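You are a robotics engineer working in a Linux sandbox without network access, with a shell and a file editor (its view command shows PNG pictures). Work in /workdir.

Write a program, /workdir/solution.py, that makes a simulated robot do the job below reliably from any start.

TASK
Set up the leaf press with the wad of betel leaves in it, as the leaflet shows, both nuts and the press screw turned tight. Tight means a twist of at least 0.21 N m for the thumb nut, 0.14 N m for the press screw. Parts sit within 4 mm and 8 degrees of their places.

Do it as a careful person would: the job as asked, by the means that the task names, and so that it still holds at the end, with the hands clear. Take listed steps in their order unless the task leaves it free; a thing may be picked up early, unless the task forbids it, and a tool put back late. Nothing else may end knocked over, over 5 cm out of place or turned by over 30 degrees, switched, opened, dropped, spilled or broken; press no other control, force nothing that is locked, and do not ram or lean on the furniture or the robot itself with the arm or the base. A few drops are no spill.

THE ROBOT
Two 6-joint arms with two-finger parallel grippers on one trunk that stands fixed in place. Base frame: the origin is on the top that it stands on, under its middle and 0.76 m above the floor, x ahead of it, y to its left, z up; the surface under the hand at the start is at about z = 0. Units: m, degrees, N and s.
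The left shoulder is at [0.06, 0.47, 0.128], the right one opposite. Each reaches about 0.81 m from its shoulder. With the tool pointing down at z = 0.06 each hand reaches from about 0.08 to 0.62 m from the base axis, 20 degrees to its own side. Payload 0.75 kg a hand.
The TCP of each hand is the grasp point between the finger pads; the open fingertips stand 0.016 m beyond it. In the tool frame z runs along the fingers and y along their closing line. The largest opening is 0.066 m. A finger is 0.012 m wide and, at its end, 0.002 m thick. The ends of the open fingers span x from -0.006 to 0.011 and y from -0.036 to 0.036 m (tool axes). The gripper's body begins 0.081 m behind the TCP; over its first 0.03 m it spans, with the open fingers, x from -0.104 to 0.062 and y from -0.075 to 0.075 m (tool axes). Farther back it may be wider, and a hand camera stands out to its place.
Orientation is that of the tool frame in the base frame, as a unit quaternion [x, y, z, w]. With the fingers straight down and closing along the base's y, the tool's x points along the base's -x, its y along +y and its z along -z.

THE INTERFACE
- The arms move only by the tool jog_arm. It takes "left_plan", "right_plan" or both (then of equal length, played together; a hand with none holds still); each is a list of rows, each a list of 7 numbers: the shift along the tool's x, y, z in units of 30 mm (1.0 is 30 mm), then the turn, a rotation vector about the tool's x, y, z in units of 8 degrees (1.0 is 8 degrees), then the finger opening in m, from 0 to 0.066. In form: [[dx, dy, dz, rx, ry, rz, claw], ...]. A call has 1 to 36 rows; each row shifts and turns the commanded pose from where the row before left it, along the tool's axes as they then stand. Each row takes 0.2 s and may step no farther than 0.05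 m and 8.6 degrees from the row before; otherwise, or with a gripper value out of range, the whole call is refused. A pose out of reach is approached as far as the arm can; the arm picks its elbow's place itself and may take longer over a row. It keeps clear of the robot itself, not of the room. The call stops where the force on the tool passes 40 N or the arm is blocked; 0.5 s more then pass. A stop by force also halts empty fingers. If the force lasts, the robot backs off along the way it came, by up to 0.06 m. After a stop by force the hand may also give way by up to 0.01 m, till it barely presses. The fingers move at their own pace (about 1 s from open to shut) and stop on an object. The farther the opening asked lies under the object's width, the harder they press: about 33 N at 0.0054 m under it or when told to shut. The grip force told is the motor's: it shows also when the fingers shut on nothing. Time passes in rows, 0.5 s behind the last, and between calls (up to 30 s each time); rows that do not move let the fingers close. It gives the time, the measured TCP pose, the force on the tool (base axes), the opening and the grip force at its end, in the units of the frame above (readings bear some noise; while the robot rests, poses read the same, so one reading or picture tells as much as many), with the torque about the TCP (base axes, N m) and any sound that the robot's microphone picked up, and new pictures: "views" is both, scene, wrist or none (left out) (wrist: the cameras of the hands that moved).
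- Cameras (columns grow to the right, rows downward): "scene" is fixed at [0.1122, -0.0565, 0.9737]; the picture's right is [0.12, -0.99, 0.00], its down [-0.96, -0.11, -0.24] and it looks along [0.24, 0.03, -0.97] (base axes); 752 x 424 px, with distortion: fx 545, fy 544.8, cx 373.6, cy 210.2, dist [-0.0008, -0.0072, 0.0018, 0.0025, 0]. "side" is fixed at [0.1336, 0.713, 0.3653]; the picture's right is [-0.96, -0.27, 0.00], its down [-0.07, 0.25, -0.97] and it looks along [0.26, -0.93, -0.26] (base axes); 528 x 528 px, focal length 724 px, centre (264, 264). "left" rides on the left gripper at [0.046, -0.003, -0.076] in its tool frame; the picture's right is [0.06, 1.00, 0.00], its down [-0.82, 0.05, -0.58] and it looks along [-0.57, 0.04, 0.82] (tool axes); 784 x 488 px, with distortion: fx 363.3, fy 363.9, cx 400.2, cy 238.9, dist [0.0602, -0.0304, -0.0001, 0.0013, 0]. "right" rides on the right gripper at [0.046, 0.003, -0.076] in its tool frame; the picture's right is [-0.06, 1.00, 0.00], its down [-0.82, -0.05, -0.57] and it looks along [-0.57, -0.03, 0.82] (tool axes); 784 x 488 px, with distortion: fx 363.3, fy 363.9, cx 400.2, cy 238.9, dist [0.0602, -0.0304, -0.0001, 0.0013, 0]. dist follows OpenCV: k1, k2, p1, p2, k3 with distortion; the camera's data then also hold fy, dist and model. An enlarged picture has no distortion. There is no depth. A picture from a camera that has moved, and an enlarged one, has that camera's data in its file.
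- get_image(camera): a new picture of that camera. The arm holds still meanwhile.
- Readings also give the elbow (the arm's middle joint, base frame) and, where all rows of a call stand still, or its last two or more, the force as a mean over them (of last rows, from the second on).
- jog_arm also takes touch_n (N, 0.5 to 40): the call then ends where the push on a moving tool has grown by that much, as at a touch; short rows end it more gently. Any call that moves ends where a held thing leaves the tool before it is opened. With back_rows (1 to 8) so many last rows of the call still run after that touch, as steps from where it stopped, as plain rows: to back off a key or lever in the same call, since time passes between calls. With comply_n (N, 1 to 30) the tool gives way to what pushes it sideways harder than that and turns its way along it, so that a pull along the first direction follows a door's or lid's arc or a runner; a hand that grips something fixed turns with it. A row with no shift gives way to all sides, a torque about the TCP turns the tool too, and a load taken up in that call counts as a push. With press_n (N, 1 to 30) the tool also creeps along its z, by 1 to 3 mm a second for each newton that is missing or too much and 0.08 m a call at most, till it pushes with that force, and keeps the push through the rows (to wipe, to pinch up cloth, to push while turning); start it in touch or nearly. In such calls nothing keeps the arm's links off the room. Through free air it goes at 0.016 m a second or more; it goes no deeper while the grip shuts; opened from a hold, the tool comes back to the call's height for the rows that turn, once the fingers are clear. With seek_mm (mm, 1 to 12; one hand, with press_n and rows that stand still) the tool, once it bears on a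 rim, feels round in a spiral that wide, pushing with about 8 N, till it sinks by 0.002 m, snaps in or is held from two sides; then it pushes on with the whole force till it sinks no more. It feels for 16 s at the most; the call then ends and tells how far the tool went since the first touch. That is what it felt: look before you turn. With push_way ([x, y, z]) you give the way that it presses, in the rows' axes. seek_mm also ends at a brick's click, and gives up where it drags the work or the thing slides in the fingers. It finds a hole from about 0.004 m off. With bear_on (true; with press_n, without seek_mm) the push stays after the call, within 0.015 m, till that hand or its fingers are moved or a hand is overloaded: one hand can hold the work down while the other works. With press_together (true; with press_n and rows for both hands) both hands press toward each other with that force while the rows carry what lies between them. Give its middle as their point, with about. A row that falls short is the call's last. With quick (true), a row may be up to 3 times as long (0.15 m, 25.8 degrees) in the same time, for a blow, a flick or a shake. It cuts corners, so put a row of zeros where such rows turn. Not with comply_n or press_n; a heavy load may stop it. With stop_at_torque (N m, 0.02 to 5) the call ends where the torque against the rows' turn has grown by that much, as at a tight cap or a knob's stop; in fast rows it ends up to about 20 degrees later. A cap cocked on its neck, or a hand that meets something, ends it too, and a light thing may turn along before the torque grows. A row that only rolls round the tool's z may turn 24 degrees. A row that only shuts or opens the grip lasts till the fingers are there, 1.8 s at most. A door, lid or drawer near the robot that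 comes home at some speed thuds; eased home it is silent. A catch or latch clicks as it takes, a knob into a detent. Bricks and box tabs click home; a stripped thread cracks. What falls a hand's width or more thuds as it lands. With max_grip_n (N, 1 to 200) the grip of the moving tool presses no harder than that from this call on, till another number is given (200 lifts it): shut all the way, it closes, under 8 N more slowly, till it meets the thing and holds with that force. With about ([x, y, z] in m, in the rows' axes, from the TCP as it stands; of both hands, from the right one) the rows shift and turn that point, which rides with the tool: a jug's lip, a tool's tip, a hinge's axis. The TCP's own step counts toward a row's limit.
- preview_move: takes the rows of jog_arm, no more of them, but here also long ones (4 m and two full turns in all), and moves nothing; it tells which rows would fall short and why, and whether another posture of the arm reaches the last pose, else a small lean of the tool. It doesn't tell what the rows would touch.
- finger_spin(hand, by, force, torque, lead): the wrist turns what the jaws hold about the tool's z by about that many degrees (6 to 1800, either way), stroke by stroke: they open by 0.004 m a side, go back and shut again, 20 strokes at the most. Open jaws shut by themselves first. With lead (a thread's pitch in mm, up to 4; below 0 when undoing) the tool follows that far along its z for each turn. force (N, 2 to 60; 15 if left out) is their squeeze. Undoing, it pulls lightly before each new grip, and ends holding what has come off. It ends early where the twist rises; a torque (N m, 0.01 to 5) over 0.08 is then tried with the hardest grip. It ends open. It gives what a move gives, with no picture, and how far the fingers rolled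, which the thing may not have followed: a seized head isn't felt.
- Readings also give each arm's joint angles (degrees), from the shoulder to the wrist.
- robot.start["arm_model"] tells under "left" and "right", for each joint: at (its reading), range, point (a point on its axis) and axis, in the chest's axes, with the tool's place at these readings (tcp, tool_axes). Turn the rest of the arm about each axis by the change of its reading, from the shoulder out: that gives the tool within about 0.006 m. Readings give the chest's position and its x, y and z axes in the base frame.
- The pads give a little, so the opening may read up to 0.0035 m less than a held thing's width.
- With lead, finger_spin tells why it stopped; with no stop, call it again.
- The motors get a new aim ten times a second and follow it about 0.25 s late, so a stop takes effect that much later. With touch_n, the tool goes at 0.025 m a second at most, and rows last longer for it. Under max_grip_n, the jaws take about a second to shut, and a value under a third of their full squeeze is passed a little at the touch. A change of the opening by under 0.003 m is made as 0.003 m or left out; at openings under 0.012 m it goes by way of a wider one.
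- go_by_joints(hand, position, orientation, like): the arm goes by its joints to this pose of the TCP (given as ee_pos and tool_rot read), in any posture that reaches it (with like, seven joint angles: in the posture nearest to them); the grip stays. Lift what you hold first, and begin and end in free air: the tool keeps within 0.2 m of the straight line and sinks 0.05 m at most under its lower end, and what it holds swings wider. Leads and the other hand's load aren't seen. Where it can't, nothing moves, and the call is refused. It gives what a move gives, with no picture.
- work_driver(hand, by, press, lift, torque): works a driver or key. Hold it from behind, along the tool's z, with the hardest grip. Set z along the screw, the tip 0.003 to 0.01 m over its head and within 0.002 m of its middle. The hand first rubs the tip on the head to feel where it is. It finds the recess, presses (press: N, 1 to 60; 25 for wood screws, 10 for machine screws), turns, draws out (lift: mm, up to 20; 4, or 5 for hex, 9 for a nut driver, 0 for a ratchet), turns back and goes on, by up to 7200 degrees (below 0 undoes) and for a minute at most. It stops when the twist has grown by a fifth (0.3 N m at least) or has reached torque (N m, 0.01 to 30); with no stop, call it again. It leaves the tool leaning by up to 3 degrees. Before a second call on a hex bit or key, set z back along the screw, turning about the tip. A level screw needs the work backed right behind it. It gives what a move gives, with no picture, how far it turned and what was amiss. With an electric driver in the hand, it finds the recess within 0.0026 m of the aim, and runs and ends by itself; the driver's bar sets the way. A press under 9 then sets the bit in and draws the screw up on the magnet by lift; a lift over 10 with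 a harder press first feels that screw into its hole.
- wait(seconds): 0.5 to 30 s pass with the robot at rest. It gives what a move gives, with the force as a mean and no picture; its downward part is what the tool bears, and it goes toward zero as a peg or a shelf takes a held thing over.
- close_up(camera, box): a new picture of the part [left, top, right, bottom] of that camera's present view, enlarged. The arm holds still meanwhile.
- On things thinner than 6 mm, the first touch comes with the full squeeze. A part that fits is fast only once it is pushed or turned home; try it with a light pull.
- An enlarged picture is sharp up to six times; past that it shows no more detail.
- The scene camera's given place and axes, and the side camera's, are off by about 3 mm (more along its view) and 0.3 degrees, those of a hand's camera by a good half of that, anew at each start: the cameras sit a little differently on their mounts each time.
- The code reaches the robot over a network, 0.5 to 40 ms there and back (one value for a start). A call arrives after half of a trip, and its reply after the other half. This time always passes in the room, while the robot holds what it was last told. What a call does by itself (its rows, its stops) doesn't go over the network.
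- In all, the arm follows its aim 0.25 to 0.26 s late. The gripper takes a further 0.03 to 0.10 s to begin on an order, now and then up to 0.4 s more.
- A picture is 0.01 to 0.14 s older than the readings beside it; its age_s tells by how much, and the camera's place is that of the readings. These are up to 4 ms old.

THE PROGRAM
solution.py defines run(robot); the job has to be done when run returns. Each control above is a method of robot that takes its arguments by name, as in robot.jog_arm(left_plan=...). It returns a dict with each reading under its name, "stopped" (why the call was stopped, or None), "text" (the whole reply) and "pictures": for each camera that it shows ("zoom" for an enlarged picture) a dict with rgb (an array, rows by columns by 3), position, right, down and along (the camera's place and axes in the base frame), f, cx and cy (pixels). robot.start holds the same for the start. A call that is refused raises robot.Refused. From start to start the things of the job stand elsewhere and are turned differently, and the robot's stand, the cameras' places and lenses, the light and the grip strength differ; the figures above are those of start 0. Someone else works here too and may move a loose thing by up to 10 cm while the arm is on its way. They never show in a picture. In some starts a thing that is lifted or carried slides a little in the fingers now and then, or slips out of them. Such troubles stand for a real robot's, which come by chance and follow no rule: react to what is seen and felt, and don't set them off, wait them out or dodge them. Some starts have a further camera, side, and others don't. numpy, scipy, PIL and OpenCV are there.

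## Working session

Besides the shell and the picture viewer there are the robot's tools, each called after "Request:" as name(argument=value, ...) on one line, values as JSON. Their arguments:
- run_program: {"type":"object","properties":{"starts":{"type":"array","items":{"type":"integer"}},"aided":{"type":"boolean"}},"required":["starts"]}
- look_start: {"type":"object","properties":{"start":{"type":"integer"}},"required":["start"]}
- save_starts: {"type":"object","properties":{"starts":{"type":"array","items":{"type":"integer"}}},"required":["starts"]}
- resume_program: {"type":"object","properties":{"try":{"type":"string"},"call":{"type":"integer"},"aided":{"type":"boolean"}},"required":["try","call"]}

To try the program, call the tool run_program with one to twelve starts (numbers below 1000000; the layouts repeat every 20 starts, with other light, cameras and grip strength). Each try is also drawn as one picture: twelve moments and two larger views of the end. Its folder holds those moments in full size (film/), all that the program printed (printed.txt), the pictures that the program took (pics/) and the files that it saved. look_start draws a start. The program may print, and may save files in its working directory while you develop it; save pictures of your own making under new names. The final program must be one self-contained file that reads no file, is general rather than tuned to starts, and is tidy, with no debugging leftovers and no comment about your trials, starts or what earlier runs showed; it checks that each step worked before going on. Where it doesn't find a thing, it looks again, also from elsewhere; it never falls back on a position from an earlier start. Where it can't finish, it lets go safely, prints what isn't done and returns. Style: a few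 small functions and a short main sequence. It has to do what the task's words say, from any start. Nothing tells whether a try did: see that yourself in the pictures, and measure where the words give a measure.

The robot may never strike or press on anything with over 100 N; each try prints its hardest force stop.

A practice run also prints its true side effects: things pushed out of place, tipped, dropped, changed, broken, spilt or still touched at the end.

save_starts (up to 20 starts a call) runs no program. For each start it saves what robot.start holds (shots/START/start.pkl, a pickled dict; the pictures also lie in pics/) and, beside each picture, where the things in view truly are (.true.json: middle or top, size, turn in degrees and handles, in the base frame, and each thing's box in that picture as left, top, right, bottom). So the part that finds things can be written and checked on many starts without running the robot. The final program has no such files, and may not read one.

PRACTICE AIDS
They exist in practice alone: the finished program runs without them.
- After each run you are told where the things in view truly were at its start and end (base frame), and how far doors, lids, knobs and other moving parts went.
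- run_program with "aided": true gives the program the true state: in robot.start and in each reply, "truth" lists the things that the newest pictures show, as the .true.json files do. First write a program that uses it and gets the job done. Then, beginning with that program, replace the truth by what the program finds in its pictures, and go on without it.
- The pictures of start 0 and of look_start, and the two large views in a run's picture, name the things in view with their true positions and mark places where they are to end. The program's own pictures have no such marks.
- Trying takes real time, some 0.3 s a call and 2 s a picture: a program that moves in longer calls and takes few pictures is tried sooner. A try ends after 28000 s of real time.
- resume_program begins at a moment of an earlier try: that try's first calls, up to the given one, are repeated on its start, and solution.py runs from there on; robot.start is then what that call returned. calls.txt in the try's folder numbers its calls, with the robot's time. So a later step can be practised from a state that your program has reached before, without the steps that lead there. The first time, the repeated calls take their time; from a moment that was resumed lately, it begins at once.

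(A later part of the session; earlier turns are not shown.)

```bash
cd /workdir && cat src/f_find.py
```

```text
def above(x, low, high):
    return np.clip((x - low) / (high - low), 0, 1)


def colour_share(rgb, white, colour):
    """How well each pixel has the named colour, from 0 to 1."""
    rgb = rgb.astype(np.float32)
    c = np.log((rgb + 8) / white.astype(np.float32))
    red, blue, light = c[..., 0] - c[..., 1], c[..., 2] - c[..., 1], c.mean(axis=-1)
    plain = lambda: above(np.hypot(red, blue), 0.35, 0.18)
    return {
        "blue": lambda: above(blue, 0.08, 0.18) * above(blue - red, 0.25, 0.4),
        "teal": lambda: above(red, -0.15, -0.28) * above(abs(blue), 0.25, 0.15),
        "red": lambda: above(red, 0.15, 0.35) * above(red + 2 * blue, -0.4, -0.1),
        "green": lambda: above(red, -0.05, -0.15) * above(blue, -0.08, -0.2),
        "brass": lambda: np.maximum(above(blue, -0.28, -0.42) * above(abs(red), 0.55, 0.35), 0.8 * above(rgb[..., :2].min(axis=-1), 225, 245)),
        "white": lambda: plain() * above(light, -0.2, 0.3),
        "black": lambda: above(np.hypot(red, blue), 0.45, 0.25) * above(light, -0.25, -0.7),
        "steel": plain,
    }[colour]()


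def greens(view):
    """The same view, showing only how green each pixel is."""
    if view.greens is None:
        c = np.log((blur(view.rgb.astype(np.float32), 0.7) + 8) / view.white)
        share = above(c[..., 0] - c[..., 1], 0.05, -0.05) * above(c[..., 2] - c[..., 1], 0.06, -0.1)
        view.greens = copy.copy(view)
        view.greens.rgb, view.greens.slopes = np.dstack([share * 120 + 60] * 3).astype(np.uint8), None
    return view.greens


# kind: the radius of the circle that it shows from above and the height of that, the tilts it may stand at, the angles it may have fallen by,
# and its colours, each between two heights on it
LOOKS = {
    "frame": (0, 0.01, (0,), (), [("red", 0, 0.0155)]),
    "crossbar": (0, 0.016, (0, 30, -30, 55, -55, 90, -90), (90,), [("red", 0, 0.0111), ("brass", 0.0135, 1)]),
    "basket": (0.0232, 0.049, (17,), (76, 180), [("steel", 0, 1)]),
    "beaker": (0.0282, 0.052, (13,), (90,), [("steel", 0, 1)]),
    "piston": (0.0204, 0.0088, (17,), (109,), [("white", 0, 1)]),
    "wad": (0.0153, 0.0177, (), (90,), [("green", 0, 1)]),
    "screw": (0.019, 0.016, (), (90, 71, 180), [("black", 0.046, 0.061), ("steel", 0, 0.045)]),
    "nut": (0.0133, 0.014, (15, 45), (90, 180), [("brass", 0, 1)]),
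}
AREA = (0.04, -0.47), (560, 900), 0.001
SHIFTS = 0.0025 * np.array([(x, y, 0) for x in range(-7, 8) for y in range(-7, 8)])
ON_TABLE = np.array([0.01, 0.01, 1e-4, 1e-4, 1e-4, 0.1])
LOOSE = np.array([0.01, 0.01, 0.005, 0.2, 0.2, 0.2])


def mosaic(views, z, area=AREA):
    """The pictures laid on the level plane at height z, the sharpest on top; and where they show it."""
    total, weight = 0, 1e-9
    for view in views:
        w = (cv2.erode(view.ortho(view.free, *area, z), disc(1)) == 255) * np.float32(view.K[0, 0] / 500) ** 6
        total, weight = total + view.ortho(view.rgb, *area, z) * w[..., None], weight + w
    return (total / weight[..., None]).astype(np.uint8), weight > 1e-6


def changes(view, before):
    """Tells of points whether the two pictures of the fixed camera differ there."""
    change = np.log((blur(view.rgb, 1) + 15.0) / (blur(before.rgb, 1) + 15.0))
    mask = (blur(abs(change - np.median(change, axis=(0, 1))).max(axis=2), 1.5) > 0.17).astype(np.uint8)
    mask = cv2.morphologyEx(mask, cv2.MORPH_CLOSE, disc(3))
    return lambda P: sample(mask, view.project(P)) > 0


def find_board(kind, views):
    rgb, _ = mosaic(views, 0.008)
    mask = cv2.morphologyEx((colour_share(blur(rgb, 1), views[0].white, kind.split()[0]) > 0.5).astype(np.uint8), cv2.MORPH_OPEN, disc(5))
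    outlines = cv2.findContours(cv2.morphologyEx(mask, cv2.MORPH_CLOSE, disc(25)), cv2.RETR_EXTERNAL, cv2.CHAIN_APPROX_SIMPLE)[0]
    if not outlines:
        return None
    corners = cv2.boxPoints(cv2.minAreaRect(max(outlines, key=cv2.contourArea))) * AREA[2] + AREA[0]
    along = max(corners[1] - corners[0], corners[2] - corners[1], key=np.linalg.norm)
    short = max(0, 0.32 - np.linalg.norm(along)) / 2
    tries = [pose(turn_z(np.arctan2(along[1], along[0]) + half), (*(corners.mean(axis=0) + unit(along) * shift), 0))
             for half in (0, np.pi) for shift in (-short, short)]
    T, found, _ = max((fit(SHAPES[kind], T, views, ON_TABLE, (0.004, 0.002, 0.001)) for T in tries), key=lambda result: result[1])
    return T if found > 0.2 else None


class Level:
    """The pictures on one level plane, to search it for flat figures where that is allowed."""
    V, U = np.mgrid[-110:111, -110:111] * AREA[2]

    def __init__(self, views, z, allowed):
        v, u = np.mgrid[:AREA[1][1], :AREA[1][0]]
        P = np.dstack([u * AREA[2] + AREA[0][0], v * AREA[2] + AREA[0][1], u * 0 + z])
        rgb, ok = mosaic(views, z)
        use = ok & allowed(P)
        x, y, w, h = cv2.boundingRect(cv2.dilate(use.astype(np.uint8), np.ones(self.U.shape, np.uint8)) if use.any() else u.astype(np.uint8))
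        self.P, self.use, ok, img = (a[y:y + h, x:x + w] for a in (P, use, ok, blur(rgb.astype(np.float32), 1)))
        gx, gy = (cv2.Scharr(img, cv2.CV_32F, *way) / (32 * (blur(img.mean(axis=2), 3)[..., None] + 25)) for way in ((1, 0), (0, 1)))
        xx, yy, xy = ((a * b).sum(axis=2) for a, b in ((gx, gx), (gy, gy), (gx, gy)))
        scale = cv2.erode(ok.astype(np.uint8), disc(4)) / (xx + yy + 0.05 ** 2)
        self.eye, self.grain = views[0].eye, ((xx - yy) * scale, 2 * xy * scale)
        self.soft = [blur(grain, 1.2) for grain in self.grain]
        self.colour = functools.cache(lambda name: colour_share(img, views[0].white, name) * ok)

    @staticmethod
    def mean(img, where, factor=1):
        return cv2.filter2D(img.astype(np.float32), -1, (where * factor / where.sum()).astype(np.float32))

    def edge(self, where, normal):
        return self.mean(self.grain[0], where, np.cos(2 * normal)) + self.mean(self.grain[1], where, np.sin(2 * normal))

    def circle(self, radius, colour):
        r, share = np.hypot(self.U, self.V), self.colour(colour)
        score = self.edge(np.exp(-0.5 * ((r - radius) / 0.0015) ** 2), np.arctan2(self.V, self.U))
        return score + 0.5 * self.mean(share, r < radius) - 0.2 * self.mean(share, abs(r - radius - 0.008) < 0.004)

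    def turned(self, yaw):
        return self.U * np.cos(yaw) + self.V * np.sin(yaw), abs(self.V * np.cos(yaw) - self.U * np.sin(yaw))

    def slabs(self, kind, count):
        """For each of the spots where a red rectangle of its size lies, the poses that the frame or the crossbar may have there."""
        red, yaws, half = self.colour("red"), np.radians(np.arange(0, 180, 5)), SHAPES[kind].boxes[0, 1]
        outside = [np.maximum(abs(along) - half[0], across - half[1]) for along, across in map(self.turned, yaws)]
        scores = np.array([self.mean(red, (by < 0) & (by > -0.02)) - 0.7 * self.mean(red, abs(by - 0.006) < 0.005) for by in outside])
        for at in self.peaks(scores.max(axis=0), count):
            turns = [turn_z(yaws[scores[:, at[0], at[1]].argmax()]) @ rot([np.radians(roll), 0, 0]) for roll in LOOKS[kind][2]]
            yield [pose(R, self.P[at] - R @ (x, y, half[2] / 2) - UP * half[2] / 2) for R in turns for x in (0, 0.006, -0.006) for y in (0, 0.004, -0.004)]

    def cast(self, P):
        """Where the eye sees these points on the level, in pixels."""
        return ((self.eye + (P - self.eye) * (self.P[0, 0] - self.eye)[2] / (P - self.eye)[..., 2:]) - self.P[0, 0])[..., :2] / AREA[2]

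    def scan(self, kind, T):
        """The pose near T at which the part's edges and colours suit the level best, and a score for that."""
        shape, eye = SHAPES[kind], apply(inv(T), self.eye)
        P, tangent = shape.edges(eye, 0.004)
        along = unit(self.cast(apply(T, P + 1e-4 * tangent)) - self.cast(apply(T, P)) + 1e-12)
        spots, angle = self.cast(apply(T, P) + SHIFTS[:, None]), 2 * np.arctan2(along[:, 1], along[:, 0])
        hits = np.maximum(0, -sample(self.soft[0], spots) * np.cos(angle) - sample(self.soft[1], spots) * np.sin(angle))
        shares = [sample(self.colour(colour), self.cast(apply(T, Q) + SHIFTS[:, None])).mean(axis=1) for colour, Q in painted(kind, eye, 40)]
        score = coverage(hits, along) * (0.15 + np.mean(shares, axis=0))
        return pose(p=SHIFTS[score.argmax()]) @ T, score.max()

    def fallen(self, kind, count):
        """For each of the spots that have most of its colour, the poses that the part may have fallen into."""
        colour, low, high = LOOKS[kind][-1][0]
        blobs = blur((self.colour(colour) + (colour == "steel")) * self.use, 400 * LOOKS[kind][0])
        stances = [resting(kind, angle, yaw, UP * 0.004) for angle in LOOKS[kind][3] for yaw in np.radians(range(0, 360, 360 if angle == 180 else 10))]
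        middles = [apply(T, UP * (low + min(high, 2 * SHAPES[kind].middle[2])) / 2) for T in stances]
        for at in self.peaks(blobs, count):
            ray = self.P[at] - self.eye
            tries = [pose(p=self.eye + ray * (m - self.eye)[2] / ray[2] - m) @ T for T, m in zip(stances, middles)]
            yield [T for T, _ in sorted((self.scan(kind, T) for T in tries), key=lambda result: -result[1])[:8]]

    def peaks(self, score, count):
        rows, columns = np.nonzero((score == cv2.dilate(score, disc(7))) & self.use)
        best = np.argsort(-score[rows, columns])[:count]
        return list(zip(rows[best], columns[best]))


def resting(kind, angle, yaw, point):
    """The part tipped by angle and turned by yaw, with its middle over the point and its underside at the point's height."""
    R = turn_z(yaw) @ rot(np.radians(angle) * np.eye(3)[int(kind != "crossbar")])
    return pose(R, point - np.r_[(R @ SHAPES[kind].middle)[:2], (SHAPES[kind].points @ R[2]).min()])


def guesses(kind, views, allowed, count, fallen=False):
    """For each of the likeliest spots in these pictures from one eye, the poses that the part may have there."""
    radius, height, tilts, _, ((colour, _, _), *_) = LOOKS[kind]
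    level = Level(views, height + 0.006, allowed)
    if colour == "red":
        return list(level.slabs(kind, count))
    if kind == "screw":
        return list(level.fallen(kind, 1 + 2 * count))
    turns = [np.eye(3)] + [rot(np.radians(a) * turn_z(b)[0]) for a in tilts for b in np.arange(6) * np.pi / 3]
    found = [[pose(R, level.P[at] - R[:, 2] * height) for R in turns] for at in level.peaks(level.circle(radius, colour), count)]
    return found + list(level.fallen(kind, fallen * (1 + 2 * count)))


def painted(kind, eye, count):
    """For each of the part's colours, points that have it and that the eye sees, in the part's frame."""
    shape = SHAPES[kind]
    for colour, low, high in LOOKS[kind][-1]:
        P = shape.points[(shape.points[:, 2] >= low) & (shape.points[:, 2] <= high)]
        P = P[np.linspace(0, len(P) - 1, min(count, len(P))).astype(int)]
        P = P[~shape.hides(P, eye)]
        if len(P):
            yield colour, P


def coloured(kind, T, views, others=()):
    """The share of the part's visible surface that has its colours."""
    shares = []
    for view in views:
        for colour, P in painted(kind, apply(inv(T), view.eye), 120) if view.shows(T[:3, 3], -100) else ():
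            P = apply(T, P)
            seen = sample(view.free, view.project(P)[None])[0] == 255
            for other, place in others:
                seen &= ~other.hides(apply(inv(place), P), apply(inv(place), view.eye), 0.16)
            shares += list(colour_share(sample(view.rgb, view.project(P)[None])[0], view.white, colour)[seen])
    return np.mean(shares) if shares else 0


def refit(kind, T, views, spread, widths, others=()):
    """The part's pose near T, a score for how well it fits the pictures, and the share of it that is in sight.
    The wad's soft outline tells nothing of its tilt."""
    shown = views
    if kind == "wad":
        shown, spread = views + [greens(view) for view in views], spread * (1, 1, 0.3, 0.003, 0.003, 1)
    turns = (0, -0.35, 0.35) if kind == "screw" and widths[0] > 0.002 else (0,)
    T, found, sight = max((fit(SHAPES[kind], spun(T, turn), shown, spread, widths, others) for turn in turns), key=lambda result: result[1])
    return T, found * min(1, 0.5 + sight) * (0.35 + 0.65 * coloured(kind, T, views, others) if kind in LOOKS else 1), sight


def best_fit(kind, tries, views, others=(), spread=None):
    """Of these guesses, the pose that fits the pictures best, its score, and the share of it that is in sight."""
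    spread = (ON_TABLE if kind == "frame" or "board" in kind else LOOSE) if spread is None else spread
    fine = np.clip(min(0.8 * np.linalg.norm(view.eye - tries[0][:3, 3]) / view.K[0, 0] for view in views), 0.0003, 0.001)
    if len(tries) > 15:
        tries = sorted(tries, key=lambda T: -refit(kind, T, views[:1], spread, (0.003,), others)[1])[:10]
    for widths, count in (((0.003, 0.0015), 4), ((0.0015, 0.0008, fine, fine), 1)):
        results = sorted((refit(kind, T, views, spread, widths, others) for T in tries), key=lambda result: -result[1])
        tries = [T for T, _, _ in results[:count]]
    return results[0]
```

```bash
cd /workdir && cat build.sh && wc -l src/* && cat src/a_cam* | head -80
```

```text
#!/bin/bash
# usage: build.sh main.py  -> solution.py
cd /workdir; for f in src/[a-y]_*.py "$@"; do cat $f; echo; echo; done > solution.py; python3 -m py_compile solution.py
  110 src/a_cam.py
  114 src/b_map.py
   52 src/c_kin.py
  116 src/d_shape.py
   42 src/e_parts.py
  220 src/f_find.py
   78 src/f_fit.py
   53 src/f_room.py
  247 src/g_arm.py
  194 src/h_plan.py
  242 src/i_bench.py
  341 src/j_job.py
 1809 total
import copy
import functools
import itertools

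import numpy as np
import cv2
from scipy.optimize import least_squares
from scipy.spatial.transform import Rotation

UP = np.array([0.0, 0.0, 1.0])
SPINS = np.radians(np.arange(0, 360, 15))


def unit(v):
    v = np.asarray(v, float)
    return v / np.linalg.norm(v, axis=-1, keepdims=True)


def rot(v):
    return cv2.Rodrigues(np.asarray(v, float))[0]


def rotvec(R):
    return Rotation.from_matrix(R).as_rotvec()


def pose(R=None, p=(0, 0, 0)):
    T = np.eye(4)
    T[:3, :3] = np.eye(3) if R is None else R
    T[:3, 3] = p
    return T


def inv(T):
    return pose(T[:3, :3].T, -T[:3, :3].T @ T[:3, 3])


def apply(T, P):
    return np.asarray(P) @ T[:3, :3].T + T[:3, 3]


def nudge(T, x):
    return pose(rot(x[3:6]) @ T[:3, :3], T[:3, 3] + x[:3])


def near(spot, reach):
    return lambda P: np.linalg.norm(P[..., :2] - spot[:2], axis=-1) < reach


def blur(img, sigma):
    return cv2.GaussianBlur(img, (0, 0), sigma)


def disc(r):
    return cv2.getStructuringElement(cv2.MORPH_ELLIPSE, (2 * r + 1, 2 * r + 1))


def grey_of(rgb):
    """The colour that a grey of middle brightness has in this picture."""
    c = np.log(blur(rgb.astype(np.float32), 1.5)[::4, ::4].reshape(-1, 3) + 8)
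    c = c[c[:, 1] > np.percentile(c[:, 1], 35)]
    tint = c - c[:, 1:2]
    middle = np.median(tint, axis=0)
    for width in (0.15, 0.1, 0.07, 0.07):
        middle = np.average(tint, axis=0, weights=np.exp(-0.5 * ((tint - middle) ** 2).sum(axis=1) / width ** 2) + 1e-9)
    return np.exp(middle + np.percentile(c[:, 1], 35))


class View:
    """A picture without distortion, and the camera's pose T."""

    def __init__(self, pic, white=None):
        self.K = np.array([[pic["f"], 0, pic["cx"]], [0, pic.get("fy", pic["f"]), pic["cy"]], [0, 0, 1.0]])
        self.rgb = np.ascontiguousarray(pic["rgb"])
        self.free = np.full(self.rgb.shape[:2], 255, np.uint8)
        if "dist" in pic:
            self.rgb, self.free = (cv2.undistort(a, self.K, np.asarray(pic["dist"], float)) for a in (self.rgb, self.free))
        self.free = cv2.erode(self.free, disc(3), borderValue=0)
        axes = np.array([pic["right"], pic["down"], pic["along"]], float).T
        self.T = self.told = pose(Rotation.from_matrix(axes).as_matrix(), pic["position"])
```

```bash
cd /workdir && cat src/j_job*
```

```text
SETBACKS = Trouble, ValueError, cv2.error
STROKE = np.radians(142)
WRIST_FRICTION = 0.14
LIGHT, HARDEST = 1, 200
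LEVEL = np.array([1, 1, 0])
ON_THREAD = np.array([0.002, 0.002, 0.001, 0.01, 0.01, 0.01])
PROBES = 0.0012 * np.array([(0, 0, 0), (0, 0, 0), (0, 1, 0), (0, -1, 0), (1, 0, 0), (-1, 0, 0)])


def approach(bench, arm, part, grasp, lift=0.03):
    """Brings the open hand up to the part and makes sure that it is still there. Gives the tool's pose for the grasp."""
    bench.use(arm)
    spin, was = best_spin(arm, grasp, bench.room(part), part, lift=lift)[1], part.middle
    tool, arm.claw = spun(part.T, spin) @ grasp.T, grasp.opening
    arm.travel(arm.toward(tool, backed(tool, 0.035)), bench.room())
    view, others = arm.look(bench.cloth), bench.around(part)
    T, score, _ = best_fit(part.kind, [part.T], [view], others)
    if score < 0.55 * FOUND[part.kind] or np.linalg.norm(np.cross(apply(T, part.shape.middle) - was, unit(was - view.eye))) > 0.005:
        raise Trouble(f"the {part.kind} isn't where it was")
    part.T = refit(part.kind, part.T, part.views + [view], LOOSE, (0.0008, 0.0004, 0.0003), others)[0]
    return spun(part.T, spin) @ grasp.T


def clasp(arm, part, grasp, tool, force=None):
    """Feels its way to this tool pose and shuts the fingers on the part; for a light hold anew while they overshoot."""
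    if arm.ease(tool, way=tool[:3, 2], within=0.0013) > 0.003:
        raise Trouble(f"the fingers don't get round the {part.kind}")
    arm.relax()
    arm.fingers(0, force or GRIPS[part.kind][0])
    for wider in np.linspace(0.0045, 0.006, 6):
        if force == LIGHT and arm.squeeze > 1.7 * LIGHT:
            arm.fingers(arm.width + wider)
            arm.fingers(0)
    if abs(arm.width - grasp.width) > 0.006:
        raise Trouble(f"the fingers missed the {part.kind}")


def pick(bench, part):
    """Takes the part up. The wad falls straight into the basket only from a light hold."""
    room = bench.room(part)
    part.askew = part.kind == "wad" and np.ptp(room.ground(part.points)) > 0.003
    arm, grasp, place = route(bench.arms, room, part)
    tool = approach(bench, arm, part, grasp)
    clasp(arm, part, grasp, tool, LIGHT if part.kind == "wad" and place is part.seat else None)
    arm.held, part.in_hand = part, inv(pose(tool[:3, :3], arm.tool[:3, 3])) @ part.T
    part.origin, part.T = Place(part.T), None
    bench.check_hand(just_taken=True)
    arm.go(lifted(arm.tool, 0.05))


def watch(bench, place):
    """Fits the held part and its place in one picture. Trouble where it has slid so far that its way has to be planned anew."""
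    part = bench.busy.held
    before, view = part.in_hand, bench.check_hand()
    slide = np.linalg.norm(part.in_hand - before, axis=0)
    if slide[2] > 0.1 or slide[3] > 0.005 or (part.askew and place is part.seat):
        raise Trouble(f"the {part.kind} has slid in the fingers")
    if place.host:
        bench.sight(place, view)


def down(arm, T, height, **how):
    """Feels its way with the held part to this height over the pose T, and gives the height that it has got to."""
    return arm.ease(lifted(T, height) @ inv(arm.held.in_hand), point=arm.held.in_hand[:3, 3], **how) + height


def sink(arm, place, T, steer=0.8):
    """Lets the held part down into its place. False where it stays on the rim."""
    fall, entry = place.fall(held_grasp(arm)), place.rim - 0.004
    if entry > max(fall, 0.003) and down(arm, T, entry, steer=steer) > entry + 0.0025:
        return False
    bears = place.snug or not place.host
    return down(arm, T, fall or (-0.004 if bears else -0.0015), steer=steer / 4 if bears and not fall else steer) < max(fall + 0.0025, 0.55 * place.rim)


def lower(bench, arm, place):
    """Brings the held part over the place, lines it up by the hand's pictures and lowers it till it bears.
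    A nut that misses has felt how high its stud truly is. After further misses it aims a little to each side."""
    bench.use(arm)
    part = arm.held
    spin = best_spin(arm, held_grasp(arm), bench.room(), part, place)[1]
    target = lambda: spun(place.T @ pose(p=PROBES[place.misses % len(PROBES)]), spin)
    arm.travel(arm.toward(*(lifted(target(), place.rim + height) @ inv(part.in_hand) for height in (0, 0.028))), bench.room())
    watch(bench, place)
    down(arm, target(), place.rim + 0.012)
    watch(bench, place)
    down(arm, target(), place.rim + 0.003, within=0.001 if place.host else 0.003)
    went_in = sink(arm, place, target()) or not place.host
    if not went_in and part.kind == "crossbar":
        arm.seek()
        went_in = sink(arm, place, target(), steer=0)
    if went_in and place.snug:
        bench.check_hand()
        went_in = gap(arm.tool @ part.in_hand, place.T)[2] < 0.55 * place.rim and (arm.tool @ part.in_hand)[2, 2] > np.cos(0.15)
    if not went_in:
        place.misses += 1
        if part.kind == "nut":
            bench.shift(bench.frame, lifted(bench.frame.T, np.clip(gap(arm.tool @ part.in_hand, place.T)[2] - place.rim, -0.002, 0.002)))
        raise Trouble(f"the {part.kind} doesn't go in")


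def put(bench, arm, place):
    """Sets the held part down at the place. The fingers part by a hair first, so that it stays upright."""
    part = arm.held
    lower(bench, arm, place)
    arm.relax()
    arm.held, part.T = None, place.T
    for wider in (0.0035, 0.0065):
        arm.fingers(arm.width + wider)
    arm.go(backed(arm.tool, 0.035))


def wrench(arm, twist):
    """Turns on in small steps till the wrist bears well over this twist. False if the fingers slip or the part turns on."""
    start = arm.tool
    for _ in range(18):
        arm.roll(np.radians(2), rest=2)
        if arm.twist > 1.25 * twist + WRIST_FRICTION:
            return True
        if np.linalg.norm(gap(arm.tool, start)[:3]) > 0.003:
            break
    return False


def turning_hold(bench, part):
    """The arm and the grasp from above that suit best to turn the part."""
    room = bench.room(part)
    holds = [(arm, grasp) for grasp in grasps(part.kind) if grasp.lean < 10 for arm in bench.arms]
    efforts = [best_spin(arm, grasp, room, part, lift=0)[0] + grasp.cost + 0.1 * grasp.lean for arm, grasp in holds]
    if min(efforts) == np.inf:
        raise Trouble(f"no hand can turn the {part.kind}")
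    return holds[np.argmin(efforts)]


def tighten(bench, part):
    """Runs a nut or the screw down its thread, stroke by stroke. How the wrist swings in a stroke tells how to get its axis on the part's.
    Where it meets resistance, takes it deep between the pads with the hardest grip, and pulls it tight."""
    (arm, grasp), (_, pitch, twist) = turning_hold(bench, part), THREADS[part.kind]
    axis, start = approach(bench, arm, part, grasp, lift=0) @ pose(p=(PADS, 0, 0)), part.middle

    def grip(angle, offset, force=None):
        arm.roll(angle - arm.q[5], rest=1)
        T, score, _ = best_fit(part.kind, [part.T], [arm.look(bench.cloth)], bench.around(part), ON_THREAD)
        if score < 0.55 * FOUND[part.kind]:
            raise Trouble(f"the {part.kind} isn't where it was")
        part.T = T
        tool = spun(pose(axis[:3, :3], axis[:3, 3] + part.middle - start), angle - arm.true.solve(axis)[5])
        clasp(arm, part, grasp, tool @ pose(p=offset), force)

    def release():
        arm.relax()
        arm.fingers(grasp.opening)
        arm.go(backed(arm.tool, 0.006))

    aside = 0
    for _ in range(14):
        grip(-STROKE, (aside, 0, 0))
        before = arm.read
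        stopped = arm.roll(2 * STROKE, pace=8, may_stop=True, stop_at_torque=0.1)
        turned, _, _, swung = (arm.read - before)[:3].T
        aside = np.clip(aside - 0.3 * turned @ swung, -0.002, 0.002)
        part.T = lifted(part.T, -pitch * (arm.q[5] + STROKE) / (2 * np.pi))
        release()
        if stopped:
            grip(arm.q[5] - np.radians(15), (-PADS, 0, 0.002), HARDEST)
            tight = wrench(arm, twist)
            release()
            if tight:
                return arm.go(backed(arm.tool, 0.035))
    raise Trouble(f"the {part.kind} doesn't come tight")


def seat_views(bench, part):
    """Two pictures of the part's seat, by which the frame and the host are fitted again."""
    views = [bench.busy.look(bench.cloth)] if bench.busy else []
    views += bench.look_round(np.r_[part.seat.T[:2, 3], part.points[:, 2].max()], 0.2, 2 - len(views))
    bench.confirm_hosts(part.seat, views)
    return views


def sits(bench, part):
    """Looks whether the part is where it belongs in the end; a nut or the screw well down its thread."""
    views, travel = seat_views(bench, part), THREADS.get(part.kind, [0])[0]
    home = lifted(part.seat.T, -travel)
    tries = [lifted(home, height) for height in np.arange(0, travel + 0.001, 0.003)]
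    T, score, _ = best_fit(part.kind, tries, views, bench.around(part), ON_THREAD if travel else LOOSE)
    off, found = gap(T, home)[:3], score > 0.55 * FOUND[part.kind]
    part.seated = found and np.linalg.norm(off[:2]) < 0.006 and abs(off[2]) < max(0.004, 0.6 * travel) and T[2, 2] > np.cos(0.14)
    part.T = pose(p=off * LEVEL) @ home if part.seated else part.T
    return part.seated


def stroke(bench, wad, start, end, past=0.0):
    """Sets a fingertip on the wad at start and draws it level toward end.
    Gives the tool's pose for the fingertip at end, or None where it meets the wad much higher up."""
    arm, tool = fingertip(bench.arms, bench.room(wad), [start, end], past)
    bench.use(arm)
    first, arm.claw = pose(p=start) @ tool, OPEN
    arm.travel(arm.toward(first, lifted(first, 0.045)), bench.room())
    arm.look(bench.cloth)
    if arm.ease(lifted(first, 0.006), within=0.0015) > 0.003:
        return None
    arm.ease(first, steer=0.2)
    way = (end - start) * LEVEL
    goal = pose(p=way) @ arm.tool
    for _ in range(4):
        if (goal - arm.tool)[:3, 3] @ way > 0.5 * way @ way:
            arm.go(goal, 0.002)
    return pose(p=end) @ tool


def topple(bench, wad, slide):
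    """Tips the wad from its edge toward the roomier side, and pushes it down where it then leans on the basket's wall.
    That takes all the room there is, so with slide it only draws the wad by its other brim to the nearer wall."""
    floor, way = wad.seat.T[:3, 3] + 0.0325 * UP, unit(wad.T[:3, 2] * LEVEL)
    off = way @ (wad.middle - floor)
    way, off = (-way, off) if off > 0 else (way, -off)
    if slide:
        stroke(bench, wad, floor + (0.006 - off) * way, floor - (0.003 + off / 2) * way)
    elif (end := stroke(bench, wad, floor - 0.002 * way, floor + 0.015 * way - 0.0125 * UP)) is not None:
        bench.busy.go(pose(p=0.003 * way + 0.012 * UP) @ bench.busy.tool)
        bench.busy.ease(pose(p=0.003 * way) @ end)


def settles(bench, wad):
    """Looks into the basket, lays the wad flat if it isn't, and draws it to the middle. False unless it then lies flat in there."""
    felt_high, slides = False, itertools.cycle((False, True))
    for _ in range(12):
        views, home = seat_views(bench, wad), wad.seat.T
        on_edge = [resting("wad", 90, yaw, home[:3, 3] + shift) for yaw in SPINS[:12] for shift in AROUND if not shift[2]]
        flat, other = (best_fit("wad", tries, views, bench.around(wad)) for tries in ([home], on_edge))
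        T, score, _ = other if felt_high or other[1] > 1.2 * flat[1] else flat
        if score < 0.55 * FOUND["wad"] or not wad.at_seat(T):
            continue
        if abs(T[2, 2]) < 0.7:
            wad.T, felt_high = T, False
            topple(bench, wad, next(slides))
        else:
            wad.T = pose(p=(apply(T, wad.shape.middle) - home[:3, 3]) * LEVEL) @ home
            way = ((home + wad.seat.host.seat.T) / 2 - wad.T)[:3, 3] * LEVEL
            if wad.strokes == 6 or (np.linalg.norm(way) < 0.002 + 0.0002 * wad.strokes and (wad.strokes or other[1] < flat[1])):
                wad.seated = True
                return True
            top, wad.strokes = apply(home, (0.0182 - 0.0006 * wad.strokes) * UP), wad.strokes + 1
            felt_high = stroke(bench, wad, top - way / 2, top + way / 2, past=0.005) is None
        bench.busy.go(lifted(bench.busy.tool, 0.045))
    return False


def move(bench, part):
    """One move of the part toward its seat."""
    check = settles if part.kind == "wad" else sits
    if not any(arm.held for arm in bench.arms):
        bench.find(part)
        there = part.at_seat(part.T)
        if there and part.kind in THREADS:
            tighten(bench, part)
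            if np.linalg.norm((part.T - part.seat.T)[:2, 3]) > 0.003:
                bench.survey()
            if not sits(bench, part):
                raise Trouble(f"the {part.kind} is tight before it is down")
        if part.seated or (there and check(bench, part)):
            return
        pick(bench, part)
    arm, _, place = route(bench.arms, bench.room(), part)
    put(bench, arm, place)
    if place is part.seat and part.kind not in THREADS and not check(bench, part):
        raise Trouble(f"the {part.kind} doesn't sit right")


def back_off(bench):
    """Gets the busy hand clear of whatever it is at, with empty fingers opened."""
    arm = bench.busy
    if arm:
        arm.relax()
        if not arm.held:
            arm.fingers(max(arm.claw, arm.width + 0.01))
        if arm.tool[2, 3] < 0.23:
            arm.go(lifted(arm.tool, 0.05) if arm.held else backed(arm.tool, 0.05))


def mount(bench, part):
    """Brings the part to its seat, and tries again where a move doesn't work."""
    troubles, last = [], None
    for _ in range(24):
        try:
            if last:
                back_off(bench)
                if isinstance(last, Moved) or not any(arm.held for arm in bench.arms):
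                    bench.survey()
            last = None
            move(bench, part)
        except SETBACKS as trouble:
            last = trouble
            troubles.append(str(trouble))
            if troubles.count(str(trouble)) == 9:
                raise
            print(f"Trying again: {trouble}.")
        if part.seated:
            return
    raise Trouble(f"the {part.kind} can't be brought to its seat")


def withdraw(bench):
    """Sets down what is held and parks the hands."""
    back_off(bench)
    for arm in bench.arms:
        if arm.held:
            room, grasp, part = bench.room(), held_grasp(arm), arm.held
            put(bench, arm, min([part.origin] + stands(room, part.kind), key=lambda place: best_spin(arm, grasp, room, part, place)[0]))
    bench.use(None)


def steps(bench):
    """The parts in the leaflet's order, each with its seat. A nut's and the screw's is the start of the thread."""
    crossbar, basket, beaker, piston, wad, screw, nut, other_nut = bench.parts
    beaker.seat = Place(pose(p=(0, 0, 0.016)), bench.frame, rim=0.0065)
    basket.seat = Place(pose(p=(0, 0, 0.0385)), bench.frame, rim=0.03)
    wad.seat = Place(pose(p=(0, 0, 0.002)), basket, rim=0.047, floor=0.049)
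    piston.seat = Place(pose(p=(0, 0, 0.0197)), basket, rim=0.029)
    crossbar.seat = Place(pose(p=(0, 0, 0.117)), bench.frame, rim=0.026, snug=True)
    nut.seat = Place(pose(p=(-0.062, 0, 0.134)), bench.frame, rim=0.009, snug=True)
    other_nut.seat = Place(pose(p=(0.062, 0, 0.134)), bench.frame, rim=0.009, snug=True)
    screw.seat = Place(pose(), crossbar, rim=0.014, snug=True)
    return [beaker, basket, wad, piston, crossbar, nut, other_nut, screw]


def run(robot):
    bench = Bench(robot)
    parts = steps(bench)
    try:
        bench.begin()
        for part in parts:
            mount(bench, part)
    except SETBACKS as trouble:
        print(f"Stopped: {trouble}. Not done: " + ", ".join(part.kind for part in parts if not part.seated))
    for _ in range(3):
        try:
            return withdraw(bench)
        except SETBACKS as trouble:
            print(f"The hands aren't parked yet: {trouble}.")
```

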